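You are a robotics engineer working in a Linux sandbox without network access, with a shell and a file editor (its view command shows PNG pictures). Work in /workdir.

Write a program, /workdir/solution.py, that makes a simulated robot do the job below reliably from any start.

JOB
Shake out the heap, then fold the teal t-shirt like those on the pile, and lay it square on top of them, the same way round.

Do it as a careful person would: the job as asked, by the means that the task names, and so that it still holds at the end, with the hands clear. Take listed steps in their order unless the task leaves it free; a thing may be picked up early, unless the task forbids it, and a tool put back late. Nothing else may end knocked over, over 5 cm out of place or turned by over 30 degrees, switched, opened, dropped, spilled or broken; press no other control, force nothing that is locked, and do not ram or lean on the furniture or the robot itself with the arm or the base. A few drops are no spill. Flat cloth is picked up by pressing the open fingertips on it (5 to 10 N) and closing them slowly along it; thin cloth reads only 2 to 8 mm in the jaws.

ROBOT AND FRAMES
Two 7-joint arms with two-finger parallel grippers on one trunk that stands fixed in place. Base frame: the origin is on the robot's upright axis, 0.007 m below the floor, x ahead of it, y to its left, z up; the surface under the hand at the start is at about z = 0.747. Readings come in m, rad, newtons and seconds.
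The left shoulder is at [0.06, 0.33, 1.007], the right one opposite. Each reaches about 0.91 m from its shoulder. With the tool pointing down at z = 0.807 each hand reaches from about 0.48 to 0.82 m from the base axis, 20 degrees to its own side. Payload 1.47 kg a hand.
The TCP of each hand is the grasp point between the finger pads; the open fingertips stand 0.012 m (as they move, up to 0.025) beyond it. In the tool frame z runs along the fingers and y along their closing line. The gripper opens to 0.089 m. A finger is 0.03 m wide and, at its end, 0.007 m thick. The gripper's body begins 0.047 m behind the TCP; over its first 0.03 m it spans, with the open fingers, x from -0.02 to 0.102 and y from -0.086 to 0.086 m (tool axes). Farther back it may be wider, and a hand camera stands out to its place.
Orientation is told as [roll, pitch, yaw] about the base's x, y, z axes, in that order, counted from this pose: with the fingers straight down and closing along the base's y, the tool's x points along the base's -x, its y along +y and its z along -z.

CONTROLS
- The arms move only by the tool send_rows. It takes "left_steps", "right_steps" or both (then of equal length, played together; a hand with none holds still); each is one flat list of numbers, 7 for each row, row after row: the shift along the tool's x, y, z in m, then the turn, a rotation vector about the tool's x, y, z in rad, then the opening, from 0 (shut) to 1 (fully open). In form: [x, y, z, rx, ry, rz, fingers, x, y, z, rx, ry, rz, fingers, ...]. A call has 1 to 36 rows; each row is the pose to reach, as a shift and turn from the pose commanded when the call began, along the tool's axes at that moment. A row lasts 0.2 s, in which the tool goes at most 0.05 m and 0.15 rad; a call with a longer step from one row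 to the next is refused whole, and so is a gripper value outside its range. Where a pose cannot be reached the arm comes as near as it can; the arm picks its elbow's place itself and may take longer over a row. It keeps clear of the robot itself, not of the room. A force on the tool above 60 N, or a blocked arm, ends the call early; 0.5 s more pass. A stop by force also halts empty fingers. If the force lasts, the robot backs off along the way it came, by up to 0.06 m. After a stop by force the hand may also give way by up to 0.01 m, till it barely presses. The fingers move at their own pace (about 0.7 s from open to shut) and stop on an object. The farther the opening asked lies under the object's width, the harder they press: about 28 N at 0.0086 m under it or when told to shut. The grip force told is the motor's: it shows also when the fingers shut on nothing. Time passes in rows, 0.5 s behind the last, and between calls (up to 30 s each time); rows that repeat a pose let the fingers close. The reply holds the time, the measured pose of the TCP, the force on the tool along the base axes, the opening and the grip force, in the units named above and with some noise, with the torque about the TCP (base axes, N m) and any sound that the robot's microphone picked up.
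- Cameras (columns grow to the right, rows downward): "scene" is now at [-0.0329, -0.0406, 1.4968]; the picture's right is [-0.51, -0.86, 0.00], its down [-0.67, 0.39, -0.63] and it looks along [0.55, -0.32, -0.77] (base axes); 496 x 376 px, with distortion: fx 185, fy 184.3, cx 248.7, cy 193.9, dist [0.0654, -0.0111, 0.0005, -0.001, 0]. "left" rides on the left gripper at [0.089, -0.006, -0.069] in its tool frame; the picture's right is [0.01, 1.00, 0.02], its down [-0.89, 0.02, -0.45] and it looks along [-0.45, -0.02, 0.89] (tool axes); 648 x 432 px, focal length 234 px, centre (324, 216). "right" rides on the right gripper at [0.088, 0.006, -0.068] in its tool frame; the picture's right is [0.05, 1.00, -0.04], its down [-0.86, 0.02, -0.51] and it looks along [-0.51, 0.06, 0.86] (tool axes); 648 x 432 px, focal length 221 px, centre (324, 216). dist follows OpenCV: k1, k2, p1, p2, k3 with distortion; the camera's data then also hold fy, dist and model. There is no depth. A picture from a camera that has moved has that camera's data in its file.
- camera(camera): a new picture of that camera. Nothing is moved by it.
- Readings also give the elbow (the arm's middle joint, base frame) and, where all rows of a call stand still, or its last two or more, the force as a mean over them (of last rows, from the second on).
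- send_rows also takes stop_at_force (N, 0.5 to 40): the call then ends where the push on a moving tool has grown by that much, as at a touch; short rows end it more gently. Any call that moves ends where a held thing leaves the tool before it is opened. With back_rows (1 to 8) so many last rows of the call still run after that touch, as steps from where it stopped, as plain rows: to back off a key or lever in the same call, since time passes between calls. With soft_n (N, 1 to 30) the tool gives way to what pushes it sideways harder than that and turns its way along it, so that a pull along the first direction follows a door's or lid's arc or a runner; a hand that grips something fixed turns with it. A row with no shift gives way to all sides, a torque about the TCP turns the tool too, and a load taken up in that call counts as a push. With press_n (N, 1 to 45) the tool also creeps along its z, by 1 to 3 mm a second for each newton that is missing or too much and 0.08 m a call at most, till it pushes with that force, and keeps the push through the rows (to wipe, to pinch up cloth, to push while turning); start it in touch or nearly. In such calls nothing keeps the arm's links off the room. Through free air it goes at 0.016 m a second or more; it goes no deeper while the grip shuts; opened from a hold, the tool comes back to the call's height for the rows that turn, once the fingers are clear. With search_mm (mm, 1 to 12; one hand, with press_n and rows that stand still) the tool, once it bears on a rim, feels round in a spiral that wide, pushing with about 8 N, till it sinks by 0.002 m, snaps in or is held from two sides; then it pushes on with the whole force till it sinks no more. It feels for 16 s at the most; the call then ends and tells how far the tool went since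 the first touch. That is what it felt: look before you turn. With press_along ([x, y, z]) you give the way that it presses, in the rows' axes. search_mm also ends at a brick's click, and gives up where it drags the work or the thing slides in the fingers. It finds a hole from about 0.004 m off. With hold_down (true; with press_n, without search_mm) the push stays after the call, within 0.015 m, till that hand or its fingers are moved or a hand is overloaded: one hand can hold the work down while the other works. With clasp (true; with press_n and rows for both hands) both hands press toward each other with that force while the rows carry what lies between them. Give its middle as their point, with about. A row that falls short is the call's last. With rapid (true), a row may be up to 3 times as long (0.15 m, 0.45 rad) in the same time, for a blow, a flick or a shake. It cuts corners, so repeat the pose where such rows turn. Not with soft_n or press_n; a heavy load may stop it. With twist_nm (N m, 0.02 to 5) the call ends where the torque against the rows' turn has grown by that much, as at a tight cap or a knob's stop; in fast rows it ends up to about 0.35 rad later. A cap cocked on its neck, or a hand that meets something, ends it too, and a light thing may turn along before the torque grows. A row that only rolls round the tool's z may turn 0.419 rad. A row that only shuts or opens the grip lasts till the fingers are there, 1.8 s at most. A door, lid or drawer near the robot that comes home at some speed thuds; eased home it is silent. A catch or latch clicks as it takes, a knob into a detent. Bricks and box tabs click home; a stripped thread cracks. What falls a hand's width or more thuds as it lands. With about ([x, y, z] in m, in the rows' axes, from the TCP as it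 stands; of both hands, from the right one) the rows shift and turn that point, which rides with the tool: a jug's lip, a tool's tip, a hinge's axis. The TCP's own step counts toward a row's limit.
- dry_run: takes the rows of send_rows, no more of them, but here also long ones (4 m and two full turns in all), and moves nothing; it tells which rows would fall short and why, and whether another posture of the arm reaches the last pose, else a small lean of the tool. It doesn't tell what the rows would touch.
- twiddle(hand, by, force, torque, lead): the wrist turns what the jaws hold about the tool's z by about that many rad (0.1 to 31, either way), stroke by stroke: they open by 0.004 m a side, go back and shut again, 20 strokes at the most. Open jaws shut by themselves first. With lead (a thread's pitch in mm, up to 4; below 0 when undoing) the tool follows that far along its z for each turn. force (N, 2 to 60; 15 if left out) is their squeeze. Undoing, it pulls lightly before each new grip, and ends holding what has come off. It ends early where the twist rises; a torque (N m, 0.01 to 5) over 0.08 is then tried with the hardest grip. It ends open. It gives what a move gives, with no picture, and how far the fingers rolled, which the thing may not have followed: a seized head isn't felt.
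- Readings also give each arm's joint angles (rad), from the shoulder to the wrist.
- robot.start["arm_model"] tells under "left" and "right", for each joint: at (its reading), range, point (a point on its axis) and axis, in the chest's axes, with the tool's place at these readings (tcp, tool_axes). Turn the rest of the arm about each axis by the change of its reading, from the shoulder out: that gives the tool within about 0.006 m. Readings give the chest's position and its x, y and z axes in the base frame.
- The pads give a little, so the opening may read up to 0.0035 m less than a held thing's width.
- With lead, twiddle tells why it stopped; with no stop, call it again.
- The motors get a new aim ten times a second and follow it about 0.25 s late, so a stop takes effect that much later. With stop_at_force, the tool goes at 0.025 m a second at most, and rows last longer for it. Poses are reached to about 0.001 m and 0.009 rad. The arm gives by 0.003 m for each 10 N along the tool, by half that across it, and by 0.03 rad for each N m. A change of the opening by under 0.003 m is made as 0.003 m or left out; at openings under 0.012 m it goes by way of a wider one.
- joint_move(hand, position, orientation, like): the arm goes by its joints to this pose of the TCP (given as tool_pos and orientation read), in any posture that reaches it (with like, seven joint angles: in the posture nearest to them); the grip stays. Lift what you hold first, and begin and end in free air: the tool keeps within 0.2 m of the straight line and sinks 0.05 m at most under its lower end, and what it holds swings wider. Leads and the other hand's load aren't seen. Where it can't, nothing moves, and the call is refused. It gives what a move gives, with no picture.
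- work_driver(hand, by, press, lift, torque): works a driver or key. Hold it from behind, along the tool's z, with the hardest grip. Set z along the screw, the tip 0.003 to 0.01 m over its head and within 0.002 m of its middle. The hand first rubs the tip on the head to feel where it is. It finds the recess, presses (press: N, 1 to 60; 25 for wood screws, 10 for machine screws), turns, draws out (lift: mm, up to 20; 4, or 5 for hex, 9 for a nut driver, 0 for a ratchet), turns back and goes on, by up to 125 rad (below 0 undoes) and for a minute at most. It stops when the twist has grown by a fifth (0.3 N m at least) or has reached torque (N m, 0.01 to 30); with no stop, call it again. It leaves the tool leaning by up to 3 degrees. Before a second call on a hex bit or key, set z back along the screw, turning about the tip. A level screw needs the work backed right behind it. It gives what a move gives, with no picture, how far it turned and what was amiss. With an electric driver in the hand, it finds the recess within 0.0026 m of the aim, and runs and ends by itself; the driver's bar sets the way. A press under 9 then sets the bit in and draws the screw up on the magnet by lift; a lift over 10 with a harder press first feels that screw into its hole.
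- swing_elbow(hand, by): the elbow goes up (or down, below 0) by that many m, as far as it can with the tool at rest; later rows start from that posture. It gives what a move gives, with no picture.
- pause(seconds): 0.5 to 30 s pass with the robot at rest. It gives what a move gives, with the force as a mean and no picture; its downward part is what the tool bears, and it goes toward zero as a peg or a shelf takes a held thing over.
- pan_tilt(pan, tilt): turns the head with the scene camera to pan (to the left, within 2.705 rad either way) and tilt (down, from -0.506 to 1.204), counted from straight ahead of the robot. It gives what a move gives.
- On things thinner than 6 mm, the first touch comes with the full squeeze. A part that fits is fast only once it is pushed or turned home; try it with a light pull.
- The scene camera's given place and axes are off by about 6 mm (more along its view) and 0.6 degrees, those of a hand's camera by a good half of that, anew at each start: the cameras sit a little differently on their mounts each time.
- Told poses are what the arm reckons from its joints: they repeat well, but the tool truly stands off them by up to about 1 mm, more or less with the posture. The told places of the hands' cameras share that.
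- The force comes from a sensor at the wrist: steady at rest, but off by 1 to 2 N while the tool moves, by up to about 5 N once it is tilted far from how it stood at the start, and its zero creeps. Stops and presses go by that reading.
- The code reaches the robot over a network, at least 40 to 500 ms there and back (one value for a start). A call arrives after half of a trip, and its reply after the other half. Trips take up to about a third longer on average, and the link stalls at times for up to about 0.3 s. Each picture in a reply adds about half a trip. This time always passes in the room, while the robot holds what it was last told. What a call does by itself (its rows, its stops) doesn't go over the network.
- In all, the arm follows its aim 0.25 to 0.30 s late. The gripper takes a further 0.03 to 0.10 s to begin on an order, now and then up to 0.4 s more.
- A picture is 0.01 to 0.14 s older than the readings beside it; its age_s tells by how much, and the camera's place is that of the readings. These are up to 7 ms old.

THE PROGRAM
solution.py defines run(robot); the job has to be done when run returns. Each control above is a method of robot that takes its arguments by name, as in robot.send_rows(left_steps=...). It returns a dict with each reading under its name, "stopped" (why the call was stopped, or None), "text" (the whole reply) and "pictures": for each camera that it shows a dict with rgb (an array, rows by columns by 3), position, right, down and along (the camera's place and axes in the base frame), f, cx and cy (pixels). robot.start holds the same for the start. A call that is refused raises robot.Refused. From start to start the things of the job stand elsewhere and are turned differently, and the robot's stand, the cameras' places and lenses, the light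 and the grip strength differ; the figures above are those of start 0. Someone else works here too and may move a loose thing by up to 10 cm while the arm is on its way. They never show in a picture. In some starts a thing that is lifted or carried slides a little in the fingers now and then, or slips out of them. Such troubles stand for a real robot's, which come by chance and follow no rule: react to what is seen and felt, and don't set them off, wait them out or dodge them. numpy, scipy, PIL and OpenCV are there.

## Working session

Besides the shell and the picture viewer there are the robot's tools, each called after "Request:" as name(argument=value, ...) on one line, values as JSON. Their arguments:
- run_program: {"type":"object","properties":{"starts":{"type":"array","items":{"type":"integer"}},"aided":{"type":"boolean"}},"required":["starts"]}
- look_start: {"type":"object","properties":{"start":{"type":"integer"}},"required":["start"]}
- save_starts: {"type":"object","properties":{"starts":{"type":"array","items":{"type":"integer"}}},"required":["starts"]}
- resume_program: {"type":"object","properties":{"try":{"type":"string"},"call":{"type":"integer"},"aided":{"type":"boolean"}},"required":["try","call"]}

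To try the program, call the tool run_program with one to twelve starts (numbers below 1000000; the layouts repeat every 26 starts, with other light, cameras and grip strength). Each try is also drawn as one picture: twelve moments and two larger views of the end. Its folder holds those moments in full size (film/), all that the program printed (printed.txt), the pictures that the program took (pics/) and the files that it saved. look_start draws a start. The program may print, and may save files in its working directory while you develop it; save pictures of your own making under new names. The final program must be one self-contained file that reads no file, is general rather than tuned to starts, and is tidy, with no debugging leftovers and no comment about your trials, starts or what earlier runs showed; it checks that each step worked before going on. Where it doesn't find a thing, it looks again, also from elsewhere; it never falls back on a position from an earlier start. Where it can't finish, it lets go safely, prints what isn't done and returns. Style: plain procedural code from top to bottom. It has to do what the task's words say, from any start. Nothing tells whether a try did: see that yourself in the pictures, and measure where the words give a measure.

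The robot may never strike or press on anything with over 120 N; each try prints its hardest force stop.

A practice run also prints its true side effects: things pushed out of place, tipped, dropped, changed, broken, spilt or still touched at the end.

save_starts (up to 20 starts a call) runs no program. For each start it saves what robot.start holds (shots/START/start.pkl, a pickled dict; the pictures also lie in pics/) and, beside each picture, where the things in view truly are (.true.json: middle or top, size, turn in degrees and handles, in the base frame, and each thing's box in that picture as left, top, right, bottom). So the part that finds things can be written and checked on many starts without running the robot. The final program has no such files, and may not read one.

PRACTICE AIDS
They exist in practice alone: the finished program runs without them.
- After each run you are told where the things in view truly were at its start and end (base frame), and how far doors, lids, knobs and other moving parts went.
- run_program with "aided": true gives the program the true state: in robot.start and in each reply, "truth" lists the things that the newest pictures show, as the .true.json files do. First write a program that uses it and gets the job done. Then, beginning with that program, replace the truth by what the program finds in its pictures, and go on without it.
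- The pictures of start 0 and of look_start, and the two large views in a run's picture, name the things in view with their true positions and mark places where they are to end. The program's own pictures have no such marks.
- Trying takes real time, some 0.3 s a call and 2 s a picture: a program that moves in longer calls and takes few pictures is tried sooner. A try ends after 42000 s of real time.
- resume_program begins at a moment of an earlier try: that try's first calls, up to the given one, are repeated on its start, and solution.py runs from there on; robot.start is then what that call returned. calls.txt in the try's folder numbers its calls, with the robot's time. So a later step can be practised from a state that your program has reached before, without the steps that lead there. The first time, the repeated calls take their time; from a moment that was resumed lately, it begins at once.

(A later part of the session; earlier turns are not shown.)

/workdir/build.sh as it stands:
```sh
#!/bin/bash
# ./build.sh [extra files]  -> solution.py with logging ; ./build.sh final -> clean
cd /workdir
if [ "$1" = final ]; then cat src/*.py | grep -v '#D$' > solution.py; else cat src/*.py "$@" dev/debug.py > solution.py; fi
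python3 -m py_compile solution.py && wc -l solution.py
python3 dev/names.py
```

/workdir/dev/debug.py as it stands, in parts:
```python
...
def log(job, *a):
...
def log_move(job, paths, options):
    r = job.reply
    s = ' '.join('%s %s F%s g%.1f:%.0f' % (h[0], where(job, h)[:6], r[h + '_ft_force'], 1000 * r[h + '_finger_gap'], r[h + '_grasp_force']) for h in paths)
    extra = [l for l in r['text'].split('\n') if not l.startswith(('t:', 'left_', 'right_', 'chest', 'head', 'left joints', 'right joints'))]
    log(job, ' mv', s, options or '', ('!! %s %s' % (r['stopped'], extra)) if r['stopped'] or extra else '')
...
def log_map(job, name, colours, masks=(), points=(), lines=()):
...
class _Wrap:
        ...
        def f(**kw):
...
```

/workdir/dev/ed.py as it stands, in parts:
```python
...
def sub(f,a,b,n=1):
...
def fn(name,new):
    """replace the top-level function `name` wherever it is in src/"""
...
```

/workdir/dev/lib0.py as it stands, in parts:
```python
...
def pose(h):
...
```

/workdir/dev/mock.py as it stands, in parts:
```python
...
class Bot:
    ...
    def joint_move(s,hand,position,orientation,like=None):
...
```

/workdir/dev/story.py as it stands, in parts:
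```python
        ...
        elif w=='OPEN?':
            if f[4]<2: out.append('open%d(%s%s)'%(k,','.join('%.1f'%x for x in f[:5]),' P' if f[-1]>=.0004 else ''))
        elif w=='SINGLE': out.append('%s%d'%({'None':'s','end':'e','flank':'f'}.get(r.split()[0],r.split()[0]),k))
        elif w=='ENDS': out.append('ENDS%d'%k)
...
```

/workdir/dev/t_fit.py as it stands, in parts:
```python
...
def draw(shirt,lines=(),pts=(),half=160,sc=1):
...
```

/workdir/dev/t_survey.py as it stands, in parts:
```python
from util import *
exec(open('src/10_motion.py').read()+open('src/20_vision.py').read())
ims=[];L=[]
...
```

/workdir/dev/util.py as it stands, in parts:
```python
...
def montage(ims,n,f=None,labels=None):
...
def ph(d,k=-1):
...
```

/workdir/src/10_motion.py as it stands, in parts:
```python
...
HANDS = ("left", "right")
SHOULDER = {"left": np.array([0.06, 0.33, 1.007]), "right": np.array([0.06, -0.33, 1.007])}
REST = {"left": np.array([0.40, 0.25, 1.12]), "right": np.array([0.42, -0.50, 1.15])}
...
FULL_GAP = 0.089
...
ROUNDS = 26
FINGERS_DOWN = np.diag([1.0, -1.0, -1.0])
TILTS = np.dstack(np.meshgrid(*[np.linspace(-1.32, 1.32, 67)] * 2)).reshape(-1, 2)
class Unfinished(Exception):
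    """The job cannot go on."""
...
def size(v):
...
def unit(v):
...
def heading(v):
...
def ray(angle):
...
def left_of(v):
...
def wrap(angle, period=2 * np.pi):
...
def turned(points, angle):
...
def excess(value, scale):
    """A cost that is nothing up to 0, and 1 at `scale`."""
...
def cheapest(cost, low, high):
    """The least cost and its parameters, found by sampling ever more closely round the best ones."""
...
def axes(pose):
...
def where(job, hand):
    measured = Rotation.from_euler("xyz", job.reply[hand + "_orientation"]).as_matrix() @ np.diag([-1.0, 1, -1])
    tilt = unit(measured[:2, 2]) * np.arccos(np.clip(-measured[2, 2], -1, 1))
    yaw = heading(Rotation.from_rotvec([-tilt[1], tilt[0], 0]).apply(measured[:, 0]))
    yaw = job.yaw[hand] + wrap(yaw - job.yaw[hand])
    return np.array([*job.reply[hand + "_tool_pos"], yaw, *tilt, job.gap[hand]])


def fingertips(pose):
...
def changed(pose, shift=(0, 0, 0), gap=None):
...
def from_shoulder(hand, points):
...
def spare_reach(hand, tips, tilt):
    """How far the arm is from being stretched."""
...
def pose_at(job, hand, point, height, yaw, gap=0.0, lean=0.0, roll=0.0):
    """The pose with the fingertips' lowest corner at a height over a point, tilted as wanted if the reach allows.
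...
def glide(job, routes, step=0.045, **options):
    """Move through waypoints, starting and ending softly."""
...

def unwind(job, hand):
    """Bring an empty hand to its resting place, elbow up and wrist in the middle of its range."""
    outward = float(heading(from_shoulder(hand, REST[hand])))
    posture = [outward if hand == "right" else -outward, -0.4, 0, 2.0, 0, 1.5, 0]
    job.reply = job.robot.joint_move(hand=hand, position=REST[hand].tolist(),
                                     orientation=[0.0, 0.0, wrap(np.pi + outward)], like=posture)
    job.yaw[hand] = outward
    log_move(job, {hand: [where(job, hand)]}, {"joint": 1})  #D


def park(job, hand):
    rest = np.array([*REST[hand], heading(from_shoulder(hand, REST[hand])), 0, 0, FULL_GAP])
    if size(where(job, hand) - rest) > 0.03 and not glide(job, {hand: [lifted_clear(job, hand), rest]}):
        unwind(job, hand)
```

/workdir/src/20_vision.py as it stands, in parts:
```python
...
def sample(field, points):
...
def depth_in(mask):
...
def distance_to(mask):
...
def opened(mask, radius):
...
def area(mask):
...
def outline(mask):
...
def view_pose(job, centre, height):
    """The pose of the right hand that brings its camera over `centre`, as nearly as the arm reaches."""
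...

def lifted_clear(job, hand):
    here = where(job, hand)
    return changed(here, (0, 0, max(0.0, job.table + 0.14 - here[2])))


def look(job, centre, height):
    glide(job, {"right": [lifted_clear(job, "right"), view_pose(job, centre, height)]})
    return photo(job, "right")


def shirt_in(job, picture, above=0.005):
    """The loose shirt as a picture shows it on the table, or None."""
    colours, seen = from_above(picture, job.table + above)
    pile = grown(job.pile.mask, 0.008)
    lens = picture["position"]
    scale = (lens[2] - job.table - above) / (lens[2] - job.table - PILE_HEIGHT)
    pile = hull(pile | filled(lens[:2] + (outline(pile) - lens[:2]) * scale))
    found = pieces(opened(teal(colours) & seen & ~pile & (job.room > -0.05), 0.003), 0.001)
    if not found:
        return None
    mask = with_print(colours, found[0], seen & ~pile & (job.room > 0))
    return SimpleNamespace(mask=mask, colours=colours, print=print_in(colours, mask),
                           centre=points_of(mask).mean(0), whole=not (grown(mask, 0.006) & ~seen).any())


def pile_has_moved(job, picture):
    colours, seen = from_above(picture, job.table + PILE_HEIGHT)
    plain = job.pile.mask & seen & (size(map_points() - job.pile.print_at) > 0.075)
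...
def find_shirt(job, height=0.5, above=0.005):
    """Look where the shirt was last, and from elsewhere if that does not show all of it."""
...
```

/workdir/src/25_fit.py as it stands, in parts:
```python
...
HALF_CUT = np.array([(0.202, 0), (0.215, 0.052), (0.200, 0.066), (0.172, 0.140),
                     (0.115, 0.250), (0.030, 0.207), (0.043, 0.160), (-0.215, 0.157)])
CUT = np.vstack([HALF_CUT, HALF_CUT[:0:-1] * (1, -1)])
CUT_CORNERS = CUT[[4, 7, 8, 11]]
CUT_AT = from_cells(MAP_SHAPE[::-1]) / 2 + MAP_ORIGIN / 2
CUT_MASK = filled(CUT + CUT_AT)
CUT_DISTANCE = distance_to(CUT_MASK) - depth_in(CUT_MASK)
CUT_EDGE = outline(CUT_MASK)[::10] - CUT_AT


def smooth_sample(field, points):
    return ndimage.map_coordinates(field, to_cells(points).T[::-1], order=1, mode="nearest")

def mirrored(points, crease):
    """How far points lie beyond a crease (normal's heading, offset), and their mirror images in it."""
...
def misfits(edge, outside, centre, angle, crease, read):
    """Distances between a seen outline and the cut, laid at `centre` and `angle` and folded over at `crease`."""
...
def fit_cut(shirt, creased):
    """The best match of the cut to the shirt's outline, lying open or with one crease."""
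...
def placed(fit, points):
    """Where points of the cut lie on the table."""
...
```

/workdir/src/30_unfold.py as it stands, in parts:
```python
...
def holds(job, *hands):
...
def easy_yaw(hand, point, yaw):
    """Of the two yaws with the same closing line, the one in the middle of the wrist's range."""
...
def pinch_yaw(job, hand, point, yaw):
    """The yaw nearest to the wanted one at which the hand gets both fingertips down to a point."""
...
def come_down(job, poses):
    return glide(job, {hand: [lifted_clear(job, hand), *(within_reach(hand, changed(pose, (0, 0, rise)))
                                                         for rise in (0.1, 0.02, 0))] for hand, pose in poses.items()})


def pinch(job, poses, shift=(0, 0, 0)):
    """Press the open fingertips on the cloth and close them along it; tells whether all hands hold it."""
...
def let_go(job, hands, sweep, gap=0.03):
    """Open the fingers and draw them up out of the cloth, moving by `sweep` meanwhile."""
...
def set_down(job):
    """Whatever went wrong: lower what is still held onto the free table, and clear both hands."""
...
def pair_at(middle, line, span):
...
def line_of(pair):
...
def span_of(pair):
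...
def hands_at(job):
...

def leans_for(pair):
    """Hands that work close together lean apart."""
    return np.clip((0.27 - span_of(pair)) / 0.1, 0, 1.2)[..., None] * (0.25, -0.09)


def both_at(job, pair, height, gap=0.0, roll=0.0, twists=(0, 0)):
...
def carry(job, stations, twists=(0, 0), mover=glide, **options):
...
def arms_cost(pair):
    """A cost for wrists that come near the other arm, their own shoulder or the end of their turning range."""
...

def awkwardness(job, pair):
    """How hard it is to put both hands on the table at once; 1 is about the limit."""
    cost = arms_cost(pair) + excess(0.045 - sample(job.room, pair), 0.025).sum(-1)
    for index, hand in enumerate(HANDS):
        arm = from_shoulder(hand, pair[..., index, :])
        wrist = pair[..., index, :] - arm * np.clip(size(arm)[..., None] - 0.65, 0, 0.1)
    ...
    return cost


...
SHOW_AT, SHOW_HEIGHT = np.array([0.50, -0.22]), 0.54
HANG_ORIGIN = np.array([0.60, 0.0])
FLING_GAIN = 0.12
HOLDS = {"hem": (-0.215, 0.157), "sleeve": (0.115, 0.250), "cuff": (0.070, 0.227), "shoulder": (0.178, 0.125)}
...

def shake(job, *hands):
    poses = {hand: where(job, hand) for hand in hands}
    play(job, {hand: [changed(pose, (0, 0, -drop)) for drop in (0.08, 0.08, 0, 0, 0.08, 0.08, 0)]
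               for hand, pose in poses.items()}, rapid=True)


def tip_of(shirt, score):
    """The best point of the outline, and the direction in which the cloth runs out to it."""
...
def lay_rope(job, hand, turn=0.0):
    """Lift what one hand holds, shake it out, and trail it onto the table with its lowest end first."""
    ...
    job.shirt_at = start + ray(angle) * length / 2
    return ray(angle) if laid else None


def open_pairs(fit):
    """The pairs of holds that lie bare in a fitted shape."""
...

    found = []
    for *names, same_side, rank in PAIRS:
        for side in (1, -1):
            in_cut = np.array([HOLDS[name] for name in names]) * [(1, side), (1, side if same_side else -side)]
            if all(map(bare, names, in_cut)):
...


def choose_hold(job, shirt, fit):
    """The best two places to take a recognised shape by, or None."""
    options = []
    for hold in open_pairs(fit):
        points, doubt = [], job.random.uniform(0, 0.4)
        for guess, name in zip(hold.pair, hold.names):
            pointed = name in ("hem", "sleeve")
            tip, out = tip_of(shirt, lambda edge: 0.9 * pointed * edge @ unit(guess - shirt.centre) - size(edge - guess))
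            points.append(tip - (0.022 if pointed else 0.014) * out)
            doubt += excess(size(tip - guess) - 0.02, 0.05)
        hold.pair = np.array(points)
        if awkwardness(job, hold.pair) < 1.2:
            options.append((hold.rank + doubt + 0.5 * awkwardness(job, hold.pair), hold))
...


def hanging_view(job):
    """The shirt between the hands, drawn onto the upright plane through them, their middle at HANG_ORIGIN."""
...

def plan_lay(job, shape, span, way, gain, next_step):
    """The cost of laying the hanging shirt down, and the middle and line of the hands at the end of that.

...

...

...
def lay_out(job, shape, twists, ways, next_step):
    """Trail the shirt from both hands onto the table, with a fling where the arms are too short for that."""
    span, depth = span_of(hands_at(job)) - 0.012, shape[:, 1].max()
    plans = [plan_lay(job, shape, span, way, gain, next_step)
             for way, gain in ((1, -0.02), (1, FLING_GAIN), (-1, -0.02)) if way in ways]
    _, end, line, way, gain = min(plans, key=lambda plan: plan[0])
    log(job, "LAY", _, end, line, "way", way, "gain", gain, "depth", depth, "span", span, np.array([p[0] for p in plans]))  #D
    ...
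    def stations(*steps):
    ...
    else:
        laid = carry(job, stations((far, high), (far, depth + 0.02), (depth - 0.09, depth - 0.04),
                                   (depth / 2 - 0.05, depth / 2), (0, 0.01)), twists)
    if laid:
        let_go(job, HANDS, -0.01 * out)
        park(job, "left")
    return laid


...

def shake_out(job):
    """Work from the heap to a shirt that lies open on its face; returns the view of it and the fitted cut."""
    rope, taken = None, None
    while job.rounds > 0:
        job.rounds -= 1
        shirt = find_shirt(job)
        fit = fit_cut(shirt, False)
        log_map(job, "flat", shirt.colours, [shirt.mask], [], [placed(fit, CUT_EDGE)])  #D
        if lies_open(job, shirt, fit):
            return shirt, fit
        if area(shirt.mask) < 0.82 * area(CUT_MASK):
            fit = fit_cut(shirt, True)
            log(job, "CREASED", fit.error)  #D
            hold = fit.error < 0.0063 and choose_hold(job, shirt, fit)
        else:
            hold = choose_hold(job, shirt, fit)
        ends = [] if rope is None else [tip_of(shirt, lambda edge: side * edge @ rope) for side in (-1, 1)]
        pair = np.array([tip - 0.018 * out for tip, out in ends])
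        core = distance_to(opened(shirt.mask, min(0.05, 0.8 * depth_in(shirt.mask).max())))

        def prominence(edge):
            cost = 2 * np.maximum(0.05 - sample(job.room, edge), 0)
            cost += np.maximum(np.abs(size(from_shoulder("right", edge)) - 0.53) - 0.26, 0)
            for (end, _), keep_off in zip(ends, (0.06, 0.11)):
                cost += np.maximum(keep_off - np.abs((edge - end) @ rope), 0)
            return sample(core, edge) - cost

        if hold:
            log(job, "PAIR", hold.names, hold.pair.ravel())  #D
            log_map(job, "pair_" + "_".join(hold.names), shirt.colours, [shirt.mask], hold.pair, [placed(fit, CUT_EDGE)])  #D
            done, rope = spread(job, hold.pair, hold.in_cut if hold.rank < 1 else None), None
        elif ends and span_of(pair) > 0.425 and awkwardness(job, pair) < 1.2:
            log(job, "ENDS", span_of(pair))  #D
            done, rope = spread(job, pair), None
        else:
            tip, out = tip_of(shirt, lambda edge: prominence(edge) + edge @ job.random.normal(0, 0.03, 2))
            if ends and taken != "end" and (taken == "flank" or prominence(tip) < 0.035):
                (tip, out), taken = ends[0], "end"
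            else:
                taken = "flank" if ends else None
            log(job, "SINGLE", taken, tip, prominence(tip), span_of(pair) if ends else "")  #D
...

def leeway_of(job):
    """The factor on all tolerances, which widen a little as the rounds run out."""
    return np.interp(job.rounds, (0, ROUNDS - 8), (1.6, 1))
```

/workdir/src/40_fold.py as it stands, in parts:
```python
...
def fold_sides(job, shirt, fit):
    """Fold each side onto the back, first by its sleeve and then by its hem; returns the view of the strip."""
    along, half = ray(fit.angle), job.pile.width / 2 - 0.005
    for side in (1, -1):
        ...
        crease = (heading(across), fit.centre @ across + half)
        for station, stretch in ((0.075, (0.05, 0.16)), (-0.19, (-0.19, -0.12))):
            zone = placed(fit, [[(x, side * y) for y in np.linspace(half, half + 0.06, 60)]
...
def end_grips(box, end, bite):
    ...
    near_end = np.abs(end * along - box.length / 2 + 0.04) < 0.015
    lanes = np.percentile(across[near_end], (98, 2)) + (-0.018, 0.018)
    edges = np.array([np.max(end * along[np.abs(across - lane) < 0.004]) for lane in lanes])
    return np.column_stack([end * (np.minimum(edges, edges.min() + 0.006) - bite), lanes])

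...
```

```bash
cd /workdir; cat > dev/data.py <<'EOF'
from t_fit import *
def states(runs):
    """laid states: (name, run, k)"""
    out=[]
    for d in sorted(sum([glob.glob(f'runs/{r}_*') for r in runs],[])):
        txt=open(d+'/log.txt').read()
        P=[(int(m[1]),m[2]) for m in re.finditer(r'photo (\d+) (\w+)',txt)]
        for i,(k,h) in enumerate(P):
            if i and P[i-1][1]=='scene' and h=='right':
                for kk in (k,k+1):
                    if kk>len(P): break
                    job,p,T=ph(d[5:],kk); sh=shirt_in(job,p)
                    if sh and sh.whole: break
                if sh and T and T['lies_open']>0.46: out.append(('%s:%s#%d'%(d[6:8],d.split('start')[1],kk),d[5:],kk))
    return out
if __name__=='__main__':
    S=states(sys.argv[1:]); pickle.dump(S,open('/tmp/states.pkl','wb')); print(len(S))
EOF
python3 dev/data.py 006 007 026; cat > dev/t_rec.py <<'EOF'
from t_fit import *
S=pickle.load(open('/tmp/states.pkl','rb')); R=[]
for name,d,k in S:
    job,p,T=ph(d,k); sh=shirt_in(job,p)
    a=area(sh.mask)/area(CUT_MASK); f=fit_cut(sh,True); g=fit_cut(sh,False)
    if g.error<f.error: f=g
    C=np.array(T['own_corners'])[:,:2]; M=placed(f,CUT_CORNERS)
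    e=[min(size(M[i]-C[j]).max(),size(M[i]-C[j][::-1]).max()) for i,j in (([1,2],[0,1]),([0,3],[2,3]))]
    R.append((f.error,name,a,*e,draw(sh,[placed(f,CUT_EDGE)],C[:2],sc=.5)))
R.sort(key=lambda r:r[0])
print(' | '.join('%s %.1f h%d s%d'%(r[1],r[0]*1e3,r[3]*100,r[4]*100) for r in R if r[0]>0.0055 or r[3]>.05 or r[4]>.08)); print(len(R))
B=[r for r in R if r[0]>0.0063 or r[3]>.08]
montage([r[-1] for r in B],12,'view/a.png',[r[1] for r in B])
EOF
time python3 dev/t_rec.py
```

```text
93
26:52#8 2.2 h5 s3 | 06:3#10 2.2 h7 s2 | 26:56#13 2.5 h7 s1 | 26:59#12 2.6 h7 s1 | 06:10#13 2.7 h5 s2 | 26:57#7 2.8 h8 s1 | 26:54#18 2.8 h8 s2 | 26:57#12 3.0 h9 s6 | 26:57#22 3.3 h12 s1 | 06:1#13 3.7 h6 s4 | 07:5#7 3.8 h5 s2 | 26:60#22 4.0 h1 s8 | 26:60#8 4.0 h9 s2 | 26:53#20 4.0 h5 s1 | 26:56#8 4.1 h7 s7 | 06:0#12 4.2 h5 s3 | 07:6#12 4.5 h3 s8 | 26:63#17 4.6 h12 s5 | 26:62#8 4.8 h11 s6 | 07:5#9 5.1 h1 s11 | 26:63#14 5.2 h12 s6 | 26:63#20 5.3 h7 s7 | 07:10#10 5.4 h9 s3 | 26:57#25 5.8 h12 s2 | 26:53#17 6.0 h6 s3 | 26:63#11 6.1 h14 s6 | 06:2#13 6.1 h3 s16 | 26:60#14 6.2 h48 s34 | 26:55#18 6.6 h1 s8 | 07:6#8 6.7 h36 s32 | 26:60#24 6.8 h1 s8 | 26:55#24 6.9 h3 s8 | 26:58#20 7.1 h3 s3 | 26:60#11 7.1 h19 s11 | 07:3#7 7.5 h24 s19 | 26:52#11 7.6 h3 s8 | 26:59#17 7.8 h3 s8 | 26:55#20 7.9 h4 s9 | 26:61#9 8.0 h4 s9 | 26:61#14 8.1 h5 s8 | 07:12#10 8.2 h9 s19 | 26:55#16 8.3 h30 s27 | 26:57#15 8.5 h13 s3 | 26:62#12 8.6 h6 s13 | 26:61#19 8.6 h20 s4 | 26:55#22 8.7 h3 s8 | 26:58#11 9.3 h11 s9 | 26:59#35 9.4 h7 s6 | 26:59#14 9.5 h3 s8 | 07:0#11 9.6 h5 s10 | 07:8#9 9.7 h6 s2 | 26:54#12 9.8 h40 s33 | 07:12#12 10.1 h9 s17 | 26:52#14 10.4 h3 s9 | 26:60#19 10.5 h1 s11 | 26:54#20 10.5 h33 s38 | 26:52#17 10.9 h6 s4 | 26:56#40 10.9 h31 s38 | 26:52#20 11.0 h7 s5 | 26:57#9 11.1 h29 s37 | 26:63#22 12.2 h10 s9
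93
real	0m48.377s
user	0m48.355s
sys	0m0.572s
```

View /workdir/view/a.png

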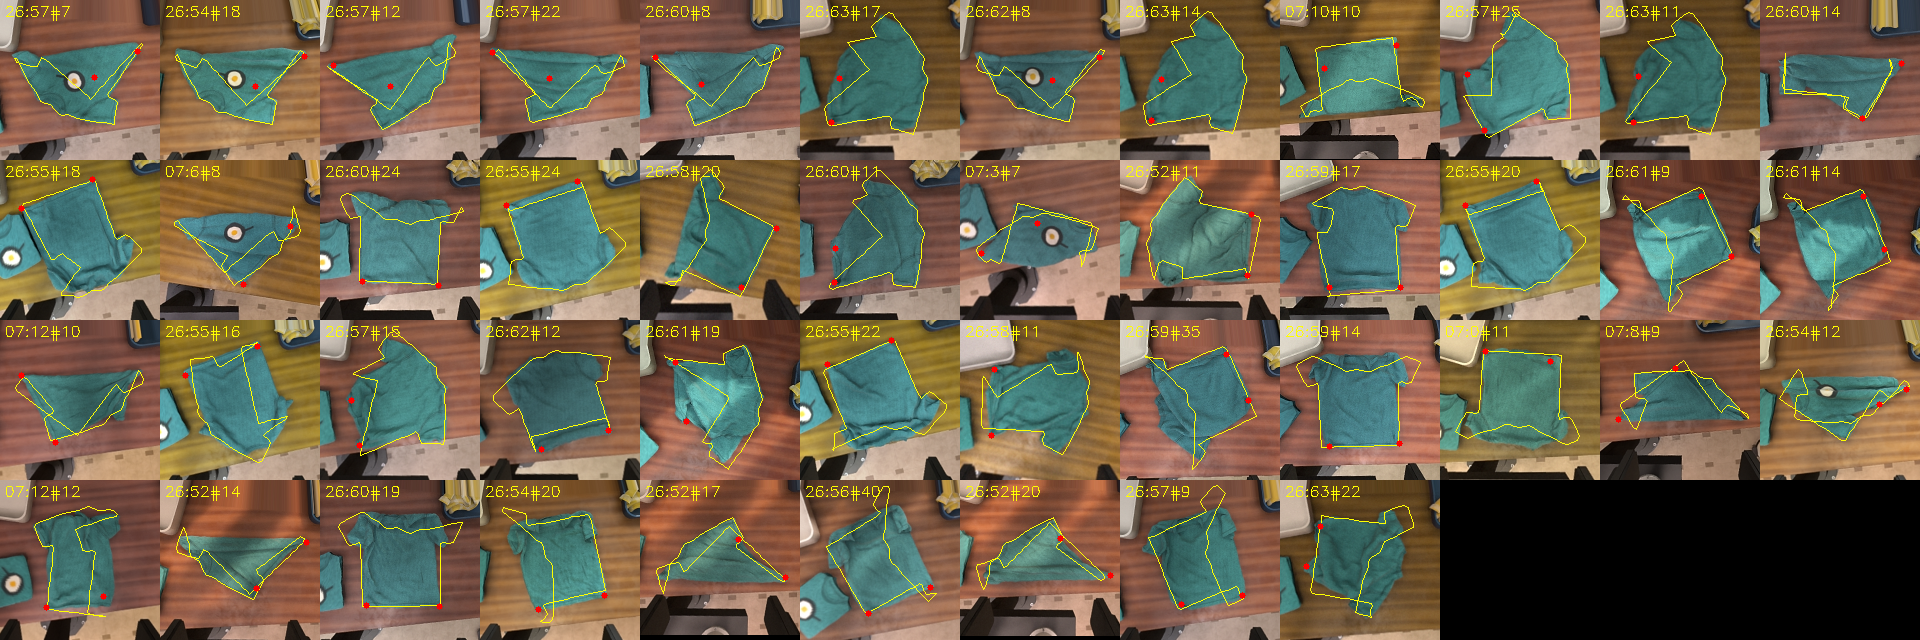

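```bash
cd /workdir; cp -r src old/src_026; cat > /tmp/e.py <<'EOF'
import sys; sys.path.insert(0,'dev')
from ed import *
# ---- posture
fn('lifted_clear','')
fn('unwind','''
def lifted_clear(job, hand):
    here = where(job, hand)
    return changed(here, (0, 0, max(0.0, job.table + 0.16 - here[2])))


def unwind(job, hand, pose):
    """Bring an empty hand to a pose in free air, with the elbow up and the wrist within its range."""
    outward = float(heading(from_shoulder(hand, pose)))
    job.reply = job.robot.joint_move(
        hand=hand, position=pose[:3].tolist(),
        orientation=Rotation.from_matrix(axes(pose) @ TOOL_AT_ZERO).as_euler("xyz").tolist(),
        like=[outward if hand == "right" else -outward, -0.2, 0, 1.7, 0, 1.5, 0])
    job.yaw[hand] = pose[3]
    log_move(job, {hand: [where(job, hand)]}, {"joint": 1})  #D


def travel(job, hand, pose):
    """Raise an empty hand and bring it to a pose, in a posture that leaves room for the other arm."""
    arrived = size(where(job, hand) - pose) < 0.02 or glide(job, {hand: [lifted_clear(job, hand), pose]})
    if not arrived or abs(job.reply[hand + "_joint angles"][2]) > 0.3:
        unwind(job, hand, pose)


def rest_pose(hand):
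    return np.array([*REST[hand], heading(from_shoulder(hand, REST[hand])), 0, 0, FULL_GAP])
''')
fn('park','''
def park(job, hand):
    travel(job, hand, rest_pose(hand))
''')
sub('10_motion.py','@ np.diag([-1.0, 1, -1])','@ TOOL_AT_ZERO')
sub('10_motion.py','FINGERS_DOWN = np.diag([1.0, -1.0, -1.0])','FINGERS_DOWN, TOOL_AT_ZERO = np.diag([1.0, -1, -1]), np.diag([-1.0, 1, -1])')
sub('20_vision.py','glide(job, {"right": [lifted_clear(job, "right"), view_pose(job, centre, height)]})','travel(job, "right", view_pose(job, centre, height))')
sub('90_run.py','unwind(job, hand)','unwind(job, hand, rest_pose(hand))')
# ---- costs
fn('leans_for','''
def leans_for(pair):
    """Hands that work close together lean apart."""
    return np.clip((0.22 - span_of(pair)) / 0.065, 0, 1.6)[..., None] * (0.25, -0.09)
''')
fn('awkwardness','''
def crowding(job, hand, points):
    """A cost for a hand on the table that, leaning as its reach demands, comes near an edge or another thing."""
    arm = from_shoulder(hand, points)
    overhang = 1.2 * arm * np.clip(size(arm)[..., None] - 0.70, 0, 0.14)
    clearance = np.minimum(*(sample(job.elbowroom, points - part * overhang) for part in (0.4, 1)))
    return excess(0.035 - sample(job.room, points), 0.02) + excess(0.1 - clearance, 0.04)


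def awkwardness(job, pair):
    """How hard it is to put both hands on the table at once; 1 is about the limit."""
    return arms_cost(pair) + sum(crowding(job, hand, points) + excess(size(from_shoulder(hand, points)) - 0.68, 0.15) ** 2
                                 for hand, points in zip(HANDS, np.moveaxis(pair, -2, 0)))
''')
# ---- fit
fn('fit_cut','''
def fit_creased(shirt):
    """The best match of the cut, folded over along one crease, to the shirt's outline."""
    edge = outline(shirt.mask)
    normals = np.radians(np.arange(0, 360, 3))
    offsets = edge @ ray(normals).T
    rims = np.percentile(offsets, 90, axis=0)
    straight = np.exp(-((offsets - rims) / 0.015) ** 2).sum(0)
    peaks = np.flatnonzero(straight == ndimage.maximum_filter1d(straight, 11, mode="wrap"))
    edge, outside = edge[::max(len(edge) // 80, 1)], distance_to(shirt.mask)
    centres = shirt.centre + np.dstack(np.meshgrid(*[np.linspace(-0.14, 0.14, 15)] * 2)).reshape(-1, 2)
    guesses = []
    for peak in peaks[np.argsort(-straight[peaks])[:4]]:
        crease = normals[peak], rims[peak]
        kept = centres[mirrored(centres, crease)[0] < 0.03]
        for angle in np.radians(np.arange(0, 360, 10)):
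            cost = np.abs(misfits(edge, outside, kept, angle, crease, sample)).mean(1)
            guesses.append((cost.min(), *kept[np.argmin(cost)], angle, *crease))
    fits = [optimize.least_squares(lambda p: misfits(edge, outside, p[:2], p[2], p[3:], smooth_sample), guess[1:],
                                   loss="soft_l1", f_scale=0.005, diff_step=1e-3, max_nfev=25)
            for guess in sorted(guesses)[:8]]
    best = min(fits, key=lambda fit: fit.cost)
    return SimpleNamespace(centre=best.x[:2], angle=wrap(best.x[2]), crease=best.x[3:], error=np.abs(best.fun).mean())


def fit_open(shirt, angle):
    """The cut laid onto an open shirt by its collar, which lies roughly toward `angle`, and by its sides."""
    outside = distance_to(shirt.mask) - depth_in(shirt.mask)
    marks = np.vstack([CUT_COLLAR, CUT_SIDES])
    fits = [optimize.least_squares(lambda p: smooth_sample(outside, turned(marks, p[2]) + p[:2]),
                                   [*(shirt.centre + shift * left_of(ray(angle))), angle + turn],
                                   loss="soft_l1", f_scale=0.004)
            for shift in (-0.02, 0.02) for turn in (-0.1, 0.1)]
    best = min(fits, key=lambda fit: fit.cost)
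    return SimpleNamespace(centre=best.x[:2], angle=wrap(best.x[2]), crease=(0, 9), error=np.abs(best.fun).mean())
''')
sub('25_fit.py','''CUT_EDGE = outline(CUT_MASK)[::10] - CUT_AT
''','''CUT_EDGE = outline(CUT_MASK)[::10] - CUT_AT
CUT_COLLAR = np.array([(np.interp(abs(y), *HALF_CUT[:4].T[::-1]), y) for y in np.linspace(-0.1, 0.1, 31)])
CUT_SIDES = np.array([(x, y) for x in np.linspace(-0.15, -0.02, 8) for y in (-0.158, 0.158)])
CUT_HEM = np.linspace((-0.215, -0.08), (-0.215, 0.08), 7)
''')
sub('25_fit.py','CUT_CORNERS = CUT[[4, 7, 8, 11]]','HEM_CORNERS, SLEEVE_TIPS = CUT[[7, 8]], CUT[[4, 11]]')
s=open('src/30_unfold.py').read()
a=s.index('FLING_GAIN ='); b=s.index('\n\ndef shake(')
open('src/30_unfold.py','w').write(s[:a]+'''# Ways to lay the shirt down: beyond the hands (1) or on the robot's side of them (-1), how much farther than
# the hands its lower end is to land (that takes a fling), and a cost for the risk that it lands badly.
LAYS = ((1, -0.02, 0), (-1, -0.02, 0), (1, 0.05, 1.5), (1, 0.11, 3))
'''+s[b:])
fn('open_pairs','''
def bare_pairs(fit):
    """The hem's corners and the sleeves' tips, where both lie bare in a fitted shape, each with the work it leaves."""
    found = []
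    for in_cut, work in ((HEM_CORNERS, 0), (SLEEVE_TIPS, 1)):
        over, image = mirrored(turned(in_cut, fit.angle) + fit.centre, fit.crease)
        covered = sample(CUT_DISTANCE, turned(image - fit.centre, -fit.angle) + CUT_AT) < 0.01
        if not (covered & (np.abs(over) > 0.04)).any():
            found += [(placed(fit, in_cut[::order]), work) for order in (1, -1)]
    return found
''')
fn('choose_hold','''
def choose_hold(job, shirt, fit):
    """The best two places to take a recognised shape by, or None; and whether they are the hem's corners."""
    options = [(np.inf, None, False)]
    for guesses, work in bare_pairs(fit):
        tips = [tip_of(shirt, lambda edge: 0.9 * edge @ unit(guess - shirt.centre) - size(edge - guess))
                for guess in guesses]
        pair = np.array([tip - 0.018 * out for tip, out in tips])
        if awkwardness(job, pair) < 1.5:
            options.append((work + 0.5 * awkwardness(job, pair), pair, work == 0))
    return min(options, key=lambda option: option[0])[1:]
''')
fn('plan_lay','''
def plan_lay(job, shape, span, lay, next_step):
    """The cost of laying the hanging shirt down, and the middle and line of the hands at the end of that.

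    `shape` is given along the hands' line from its middle, and by depth under it.
    """
    way, gain, risk = lay
    depth, inner = shape[:, 1].max(), shape.mean(0) + 0.45 * (shape[::2] - shape.mean(0))

    def cost(plans):
        def at(points):
            return plans[:, None, :2] + turned(points * (1, way), plans[:, 2:])

        end, start = (at(np.array([(-span / 2, out), (span / 2, out)])) for out in (-0.02, depth - gain))
        total = excess(0.035 - sample(job.room, at(shape)), 0.012).mean(1)
        total += excess(0.025 - sample(job.gangway, at(np.vstack([shape, inner]))), 0.0035).mean(1)
        for index, hand in enumerate(HANDS):
            total += crowding(job, hand, 0.95 * end[:, index] + 0.05 * start[:, index])
            for pair, limit, strain in ((end, 0.85, 3), (start, 0.88, 1)):
                stretch = size(from_shoulder(hand, pair[:, index]))
                total += 500 * np.maximum(stretch - limit, 0) + strain * np.maximum(stretch - 0.72, 0)
        return total + arms_cost(end) + arms_cost(start) + next_step(at) + 0.1 * (plans[:, 2] + np.pi / 2) ** 2

    least, plan = cheapest(cost, (0.2, -0.7, -2.5), (0.85, 0.2, -0.5))
    return least + risk, plan[:2], plan[2], way, gain
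''')
sub('30_unfold.py','''    plans = [plan_lay(job, shape, span, way, gain, next_step)
             for way, gain in ((1, -0.02), (1, FLING_GAIN), (-1, -0.02)) if way in ways]
''','''    plans = [plan_lay(job, shape, span, lay, next_step) for lay in LAYS if lay[0] in ways]
''')
sub('30_unfold.py','stations((far, high), (far, depth + 0.02),','stations((far - 0.03, high), (far, depth + 0.025),')
sub('30_unfold.py','''    if laid:
        let_go(job, HANDS, -0.01 * out)
        park(job, "left")
    return laid
''','''    if not laid:
        return None
    let_go(job, HANDS, -0.035 * out)
    park(job, "left")
    return SimpleNamespace(along=ray(line), out=out, way=way)
''')
fn('spread','''
def hold_up(job, pair, slack, taut):
    """Lift the shirt with both hands, stretch and shake it; returns the view of it and the hands' twists."""
    line = line_of(pair)
    twists = [pinch_yaw(job, hand, point, line) - line for hand, point in zip(HANDS, pair)]
    if pinch(job, both_at(job, pair, 0.008, 0.04, twists=twists)):
        carry(job, [(pair_at(pair.mean(0), line, span_of(pair) - 0.02), 0.1),
                    (pair_at(SHOW_AT, -np.pi / 2, slack), SHOW_HEIGHT)], twists)
    if holds(job, *HANDS):
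        carry(job, [(pair_at(SHOW_AT, -np.pi / 2, taut), SHOW_HEIGHT)], twists, stop_at_force=1.5)
    if holds(job, *HANDS):
        shake(job, *HANDS)
    return holds(job, *HANDS) and hanging_view(job), twists


def spread(job, pair):
    """Shake the shirt out by two far ends, and lay it down so that better holds come within reach."""
    hanging, twists = hold_up(job, pair, span_of(pair) - 0.03, span_of(pair) + 0.12)
    if not hanging:
        return None
    fit = fit_creased(hanging)
    log(job, "HANG span", span_of(hands_at(job)), "open", area(hanging.mask) / area(CUT_MASK), "error", fit.error, [w for _, w in bare_pairs(fit)])  #D
    log_map(job, "hang", hanging.colours, [hanging.mask, hanging.print], [HANG_ORIGIN], [placed(fit, CUT_EDGE)])  #D

    def next_hold(at):
        return np.min([work + 3 * np.tanh(awkwardness(job, at((points - HANG_ORIGIN) * (1, -1))) / 3)
                       for points, work in bare_pairs(fit)] or [0], axis=0)

    return lay_out(job, (outline(hanging.mask)[::16] - HANG_ORIGIN) * (1, -1), twists, (1, -1), next_hold)


def hung_by_hem(points):
    """Where points of the cut hang under the hem's middle; the sleeves droop."""
    return np.column_stack([np.clip(points[:, 1], -0.21, 0.21), points[:, 0] + 0.195])


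def spread_by_hem(job, pair, way):
    """Shake the shirt out by its hem and lay it on its face, the way that is known or that its print shows."""
    hanging, twists = hold_up(job, pair, min(span_of(pair), 0.25), 0.32)
    if not hanging:
        return None
    log(job, "HANG span", span_of(hands_at(job)), "open", area(hanging.mask) / area(CUT_MASK), "print", area(hanging.print))  #D
    log_map(job, "hang", hanging.colours, [hanging.mask, hanging.print], [HANG_ORIGIN])  #D

    def side_folds(at):
        stretch = size(from_shoulder("right", at(hung_by_hem(np.vstack([HEM_CORNERS, SLEEVE_TIPS])))))
        return (excess(stretch - 0.72, 0.08) + excess(0.28 - stretch, 0.06)).sum(1)

    way = way or (1 if area(hanging.print) > 0.0004 else -1)
    return lay_out(job, hung_by_hem(CUT_EDGE[::2]), twists, [way], side_folds)
''')
fn('lies_open','''
def leeway_of(job):
    """The factor on all tolerances, which widen a little as the rounds run out."""
    return np.interp(job.rounds, (0, ROUNDS - 10), (1.6, 1))


def lies_open(job, shirt, fit):
    """Whether the shirt lies whole from collar to hem, with its sides spread out."""
    outside = distance_to(shirt.mask) - depth_in(shirt.mask)
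    flaws = [np.abs(sample(outside, placed(fit, marks))).max() / limit
             for marks, limit in ((CUT_COLLAR, 0.011), (CUT_SIDES, 0.035), (CUT_HEM, 0.035))]
    log(job, "OPEN?", np.array(flaws), "error", fit.error, "print", area(shirt.print))  #D
    return max(flaws) < leeway_of(job)


def choose_tip(job, shirt, along):
    """The bit of cloth that sticks out most, away from both ends of its length; its direction and prominence."""
    core = distance_to(opened(shirt.mask, min(0.05, 0.8 * depth_in(shirt.mask).max())))
    ends = [] if along is None else np.percentile(outline(shirt.mask) @ along, (0, 100))

    def prominence(edge):
        cost = 2 * np.maximum(0.05 - sample(job.room, edge), 0)
        cost += np.maximum(np.abs(size(from_shoulder("right", edge)) - 0.53) - 0.26, 0)
        for end, keep_off in zip(ends, (0.06, 0.11)):
            cost += np.maximum(keep_off - np.abs(edge @ along - end), 0)
        return sample(core, edge) - cost

    tip, out = tip_of(shirt, lambda edge: prominence(edge) + edge @ job.random.normal(0, 0.03, 2))
    return tip, out, prominence(tip)


def dangle(job, tip, out):
    """Shake the shirt out by one bit of it, and lay it down at full length."""
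    yaw = pinch_yaw(job, "right", tip, easy_yaw("right", tip, heading(out)))
    if not pinch(job, {"right": pose_at(job, "right", tip - 0.018 * out, 0.008, yaw, 0.045)}):
        return None
    return lay_rope(job, "right", np.pi * (ray(yaw) @ out < 0))
''')
s=open('src/30_unfold.py').read(); open('src/30_unfold.py','w').write(s[:s.rindex('\n\ndef leeway_of')])
sub('30_unfold.py','return ray(angle) if laid else None','return SimpleNamespace(along=ray(angle)) if laid else None')
fn('shake_out','''
def shake_out(job):
    """Work from the heap to a shirt that lies open on its face; returns the view of it and the fitted cut.

    Dangling brings a corner to each end, spreading by those shows both sleeves, and spreading by them the hem.
    """
    step, laid = None, None
    while job.rounds > 0:
        job.rounds -= 1
        shirt = find_shirt(job)
        pair, by_hem, way = None, False, None
        if step == "hem":
            fit, face_up = fit_open(shirt, heading(laid.out)), area(shirt.print) > 0.0004
            log_map(job, "flat", shirt.colours, [shirt.mask], [], [placed(fit, CUT_EDGE)])  #D
            if lies_open(job, shirt, fit) and not face_up:
                return shirt, fit
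            if fit.error < job.random.uniform(0.008, 0.02):
                (pair, by_hem), way = choose_hold(job, shirt, fit), -laid.way if face_up else laid.way
        elif area(shirt.mask) > 0.47 * area(CUT_MASK):
            fit = fit_creased(shirt)
            log(job, "CREASED", fit.error, [(w, round(float(awkwardness(job, p)), 1)) for p, w in bare_pairs(fit)])  #D
            if fit.error < job.random.uniform(0.007, 0.014):
                pair, by_hem = choose_hold(job, shirt, fit)
        if pair is None and step in ("any", "end", "flank"):
            ends = [tip_of(shirt, lambda edge: side * edge @ laid.along) for side in (-1, 1)]
            pair = np.array([tip - 0.018 * out for tip, out in ends])
            if span_of(pair) < 0.425 or awkwardness(job, pair) > 1.5:
                pair = None
        if pair is not None:
            log(job, "PAIR", "'HEM'" if by_hem else "'ends'" if step in ("any", "end", "flank") else "'sleeves'", pair.ravel())  #D
            step, laid = ("hem", spread_by_hem(job, pair, way)) if by_hem else ("spread", spread(job, pair))
        else:
            tip, out, prominence = choose_tip(job, shirt, laid and laid.along)
            if step == "flank" or step == "any" and prominence < 0.035:
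                step, (tip, out) = "end", tip_of(shirt, lambda edge: -edge @ laid.along)
            else:
                step = "flank" if step in ("any", "end") else "any"
            log(job, "SINGLE", step, tip, prominence)  #D
            laid = dangle(job, tip, out)
        if not laid:
            step = None
            set_down(job)
    raise Unfinished("the t-shirt is not folded: it would not come to lie neatly")
''')
# ---- folding
sub('40_fold.py','job.pile.width / 2 - 0.005','job.pile.width / 2 - 0.002')
sub('40_fold.py','''    for side in (1, -1):
        across = side * left_of(along)''','''    hem = sample(distance_to(shirt.mask), placed(fit, CUT_HEM)).mean() + CUT_HEM[0, 0]
    for side in (1, -1):
        across = side * left_of(along)''')
sub('40_fold.py','(-0.19, (-0.19, -0.12))','(hem + 0.022, (hem + 0.02, hem + 0.09))')
sub('40_fold.py','''    lanes = np.percentile(across[near_end], (98, 2)) + (-0.018, 0.018)
    edges = np.array([np.max(end * along[np.abs(across - lane) < 0.004]) for lane in lanes])
''','''    sides = np.percentile(across[near_end], (98, 2))
    edges = np.array([np.max(end * along[np.abs(across - lane) < 0.004]) for lane in sides + (-0.016, 0.016)])
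    lanes = sides.mean() + max(np.ptp(sides) / 2 - 0.016, 0.069) * np.array([1, -1])
''')
sub('/workdir/dev/debug.py',"'chest', 'head',","'chest', 'head', 'stops so far',")
sub('/workdir/dev/story.py',"""            if f[4]<2: out.append('open%d(%s%s)'%(k,','.join('%.1f'%x for x in f[:5])""","""            out.append('open%d(%s%s)'%(k,','.join('%.1f'%x for x in f[:3])""")
sub('/workdir/dev/story.py',"'None':'s'","'any':'s'")
EOF
python3 /tmp/e.py; ./build.sh dev/variant.py
cat > dev/t_open.py <<'EOF'
from t_fit import *
ims=[];L=[]
for d,k in (('55',16),('55',20),('55',24),('59',17),('62',12),('55',18),('55',22),('52',11),('60',24),('57',9),('54',20),('59',14)):
    job,p,T=ph('026_start'+d,k); sh=shirt_in(job,p); C=np.array(T['own_corners'])[:,:2]; neck=np.array(T['neck'][:2])
    f=fit_open(sh,heading(neck-C[:2].mean(0))+.1); o=distance_to(sh.mask)-depth_in(sh.mask)
    print(d,k,'%.4f'%f.error,np.array([np.abs(sample(o,placed(f,m))).max() for m in (CUT_COLLAR,CUT_SIDES,CUT_HEM)]),'neck',turned(neck-f.centre,-f.angle),choose_hold(job,sh,f)[1])
    ims.append(draw(sh,[placed(f,CUT_EDGE)],[neck],sc=.5));L.append(d+'#%d'%k)
montage(ims,12,'view/a.png',L)
S=pickle.load(open('/tmp/states.pkl','rb')); o=[]
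for name,d,k in S:
    if not name.startswith('26'): continue
    job,p,T=ph(d,k); sh=shirt_in(job,p); f=fit_creased(sh); pr,hem=choose_hold(job,sh,f)
    if area(sh.mask)<.8*area(CUT_MASK) and (pr is None or not hem and any(w==0 for _,w in bare_pairs(f))): o.append('%s %.1f %s'%(name[3:],f.error*1e3,[(w,round(float(min(awkwardness(job,q),awkwardness(job,q[::-1]))),1)) for q,w in bare_pairs(f)[::2]]))
print(' | '.join(o))
for s in range(52,64):
    job,p,T=ph('026_start%d'%s,5)
    def side_folds(at):
        stretch = size(from_shoulder("right", at(hung_by_hem(np.vstack([HEM_CORNERS, SLEEVE_TIPS])))))
        return (excess(stretch - 0.72, 0.08) + excess(0.28 - stretch, 0.06)).sum(1)
    P=[plan_lay(job,hung_by_hem(CUT_EDGE[::2]),.275,l,side_folds) for l in LAYS]
    print(s,np.array([p[0] for p in P]),P[0][1],'%.2f'%P[0][2],P[1][1],'%.2f'%P[1][2],'pile %.2f'%job.pile.angle)
print([max(r for r in np.arange(.7,.95,.005) if spare_reach('left',*(lambda q:(fingertips(q),q[4:6]))(pose_at(job,'left',SHOULDER['left'][:2]+r*ray(-.7),h,-1.3)))>.012).round(3) for h in (.01,.1,.25,.43,.48)])
EOF
python3 dev/t_open.py
```

```text
1377 solution.py
55 16 0.0029 [0.016 0.003 0.019] neck [ 0.201 -0.004] False
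55 20 0.0032 [0.006 0.008 0.033] neck [ 0.2   -0.006] True
55 24 0.0032 [0.006 0.008 0.026] neck [ 0.199 -0.007] False
59 17 0.0044 [0.01  0.006 0.025] neck [ 0.2  -0.01] True
62 12 0.0050 [0.014 0.01  0.066] neck [0.192 0.015] True
55 18 0.0046 [0.012 0.01  0.015] neck [ 0.198 -0.006] True
55 22 0.0060 [0.015 0.02  0.053] neck [ 0.195 -0.004] True
52 11 0.0061 [0.006 0.025 0.034] neck [ 0.208 -0.003] False
60 24 0.0083 [0.027 0.019 0.088] neck [0.143 0.022] True
57 9 0.0086 [0.024 0.03  0.052] neck [0.147 0.02 ] True
54 20 0.0077 [0.026 0.02  0.061] neck [0.149 0.011] True
59 14 0.0065 [0.02  0.02  0.056] neck [0.149 0.011] True
52#8 2.2 [(1, 56.1)] | 53#14 2.2 [(1, 25.8)] | 53#17 6.0 [(1, 42.0)] | 53#20 4.0 [(1, 2.9)] | 54#20 10.5 [(0, 22.1), (1, 8.9)] | 56#8 4.1 [(1, 3.2)] | 56#13 2.5 [(1, 5.6)] | 56#40 10.9 [(0, 2.3), (1, 93.4)] | 57#7 2.8 [(1, 2.2)] | 57#9 11.1 [(0, 3.4), (1, 75.8)] | 57#12 3.0 [(1, 9.9)] | 58#8 4.2 [(1, 8.6)] | 58#11 9.3 [] | 58#18 4.6 [(0, 53.9), (1, 102.0)] | 58#20 7.1 [(0, 49.9), (1, 92.6)] | 59#12 2.6 [(1, 2.1)] | 59#35 9.4 [(0, 73.1), (1, 22.8)] | 60#8 4.0 [(1, 3.1)] | 60#11 7.1 [(1, 25.1)] | 60#14 6.2 [(0, 41.5)] | 61#9 8.0 [(0, 75.2), (1, 11.0)] | 61#14 8.1 [(0, 72.2), (1, 11.2)] | 61#17 2.4 [(1, 7.1)] | 61#19 8.6 [(1, 80.4)] | 61#22 4.6 [(0, 10.6)] | 62#15 4.4 [(1, 2.0)] | 63#22 12.2 [(0, 50.0), (1, 75.5)]
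52 [0.138 0.523 1.585 3.043] [ 0.324 -0.341] -1.53 [ 0.69  -0.351] -1.38 pile -0.15
53 [0.09  0.17  1.539 3.002] [ 0.328 -0.318] -1.43 [ 0.67  -0.294] -1.37 pile 0.98
54 [0.091 0.217 1.53  3.001] [ 0.34  -0.289] -1.45 [ 0.717 -0.256] -1.30 pile -0.08
55 [1.085 2.369 1.847 3.218] [ 0.447 -0.425] -1.22 [ 0.786 -0.293] -1.20 pile 0.49
56 [2.409 4.787 2.326 3.467] [ 0.466 -0.453] -1.14 [ 0.777 -0.311] -1.15 pile -0.87
57 [0.275 2.327 1.644 3.107] [ 0.393 -0.435] -1.31 [ 0.726 -0.356] -1.31 pile 0.20
58 [0.22  0.388 1.636 3.094] [ 0.339 -0.365] -1.52 [ 0.701 -0.34 ] -1.35 pile 0.15
59 [0.39  0.972 1.708 3.152] [ 0.307 -0.373] -1.57 [ 0.664 -0.398] -1.47 pile -0.56
60 [0.265 0.604 1.653 3.094] [ 0.421 -0.346] -1.31 [ 0.716 -0.285] -1.27 pile 0.10
61 [0.179 0.4   1.618 3.075] [ 0.337 -0.37 ] -1.52 [ 0.668 -0.39 ] -1.48 pile 0.75
62 [0.165 1.096 1.611 3.066] [ 0.329 -0.36 ] -1.55 [ 0.689 -0.381] -1.40 pile 0.45
63 [1.349 2.646 2.191 3.156] [ 0.346 -0.487] -1.32 [ 0.646 -0.414] -1.50 pile 0.31
[np.float64(0.87), np.float64(0.895), np.float64(0.91), np.float64(0.89), np.float64(0.88)]
```

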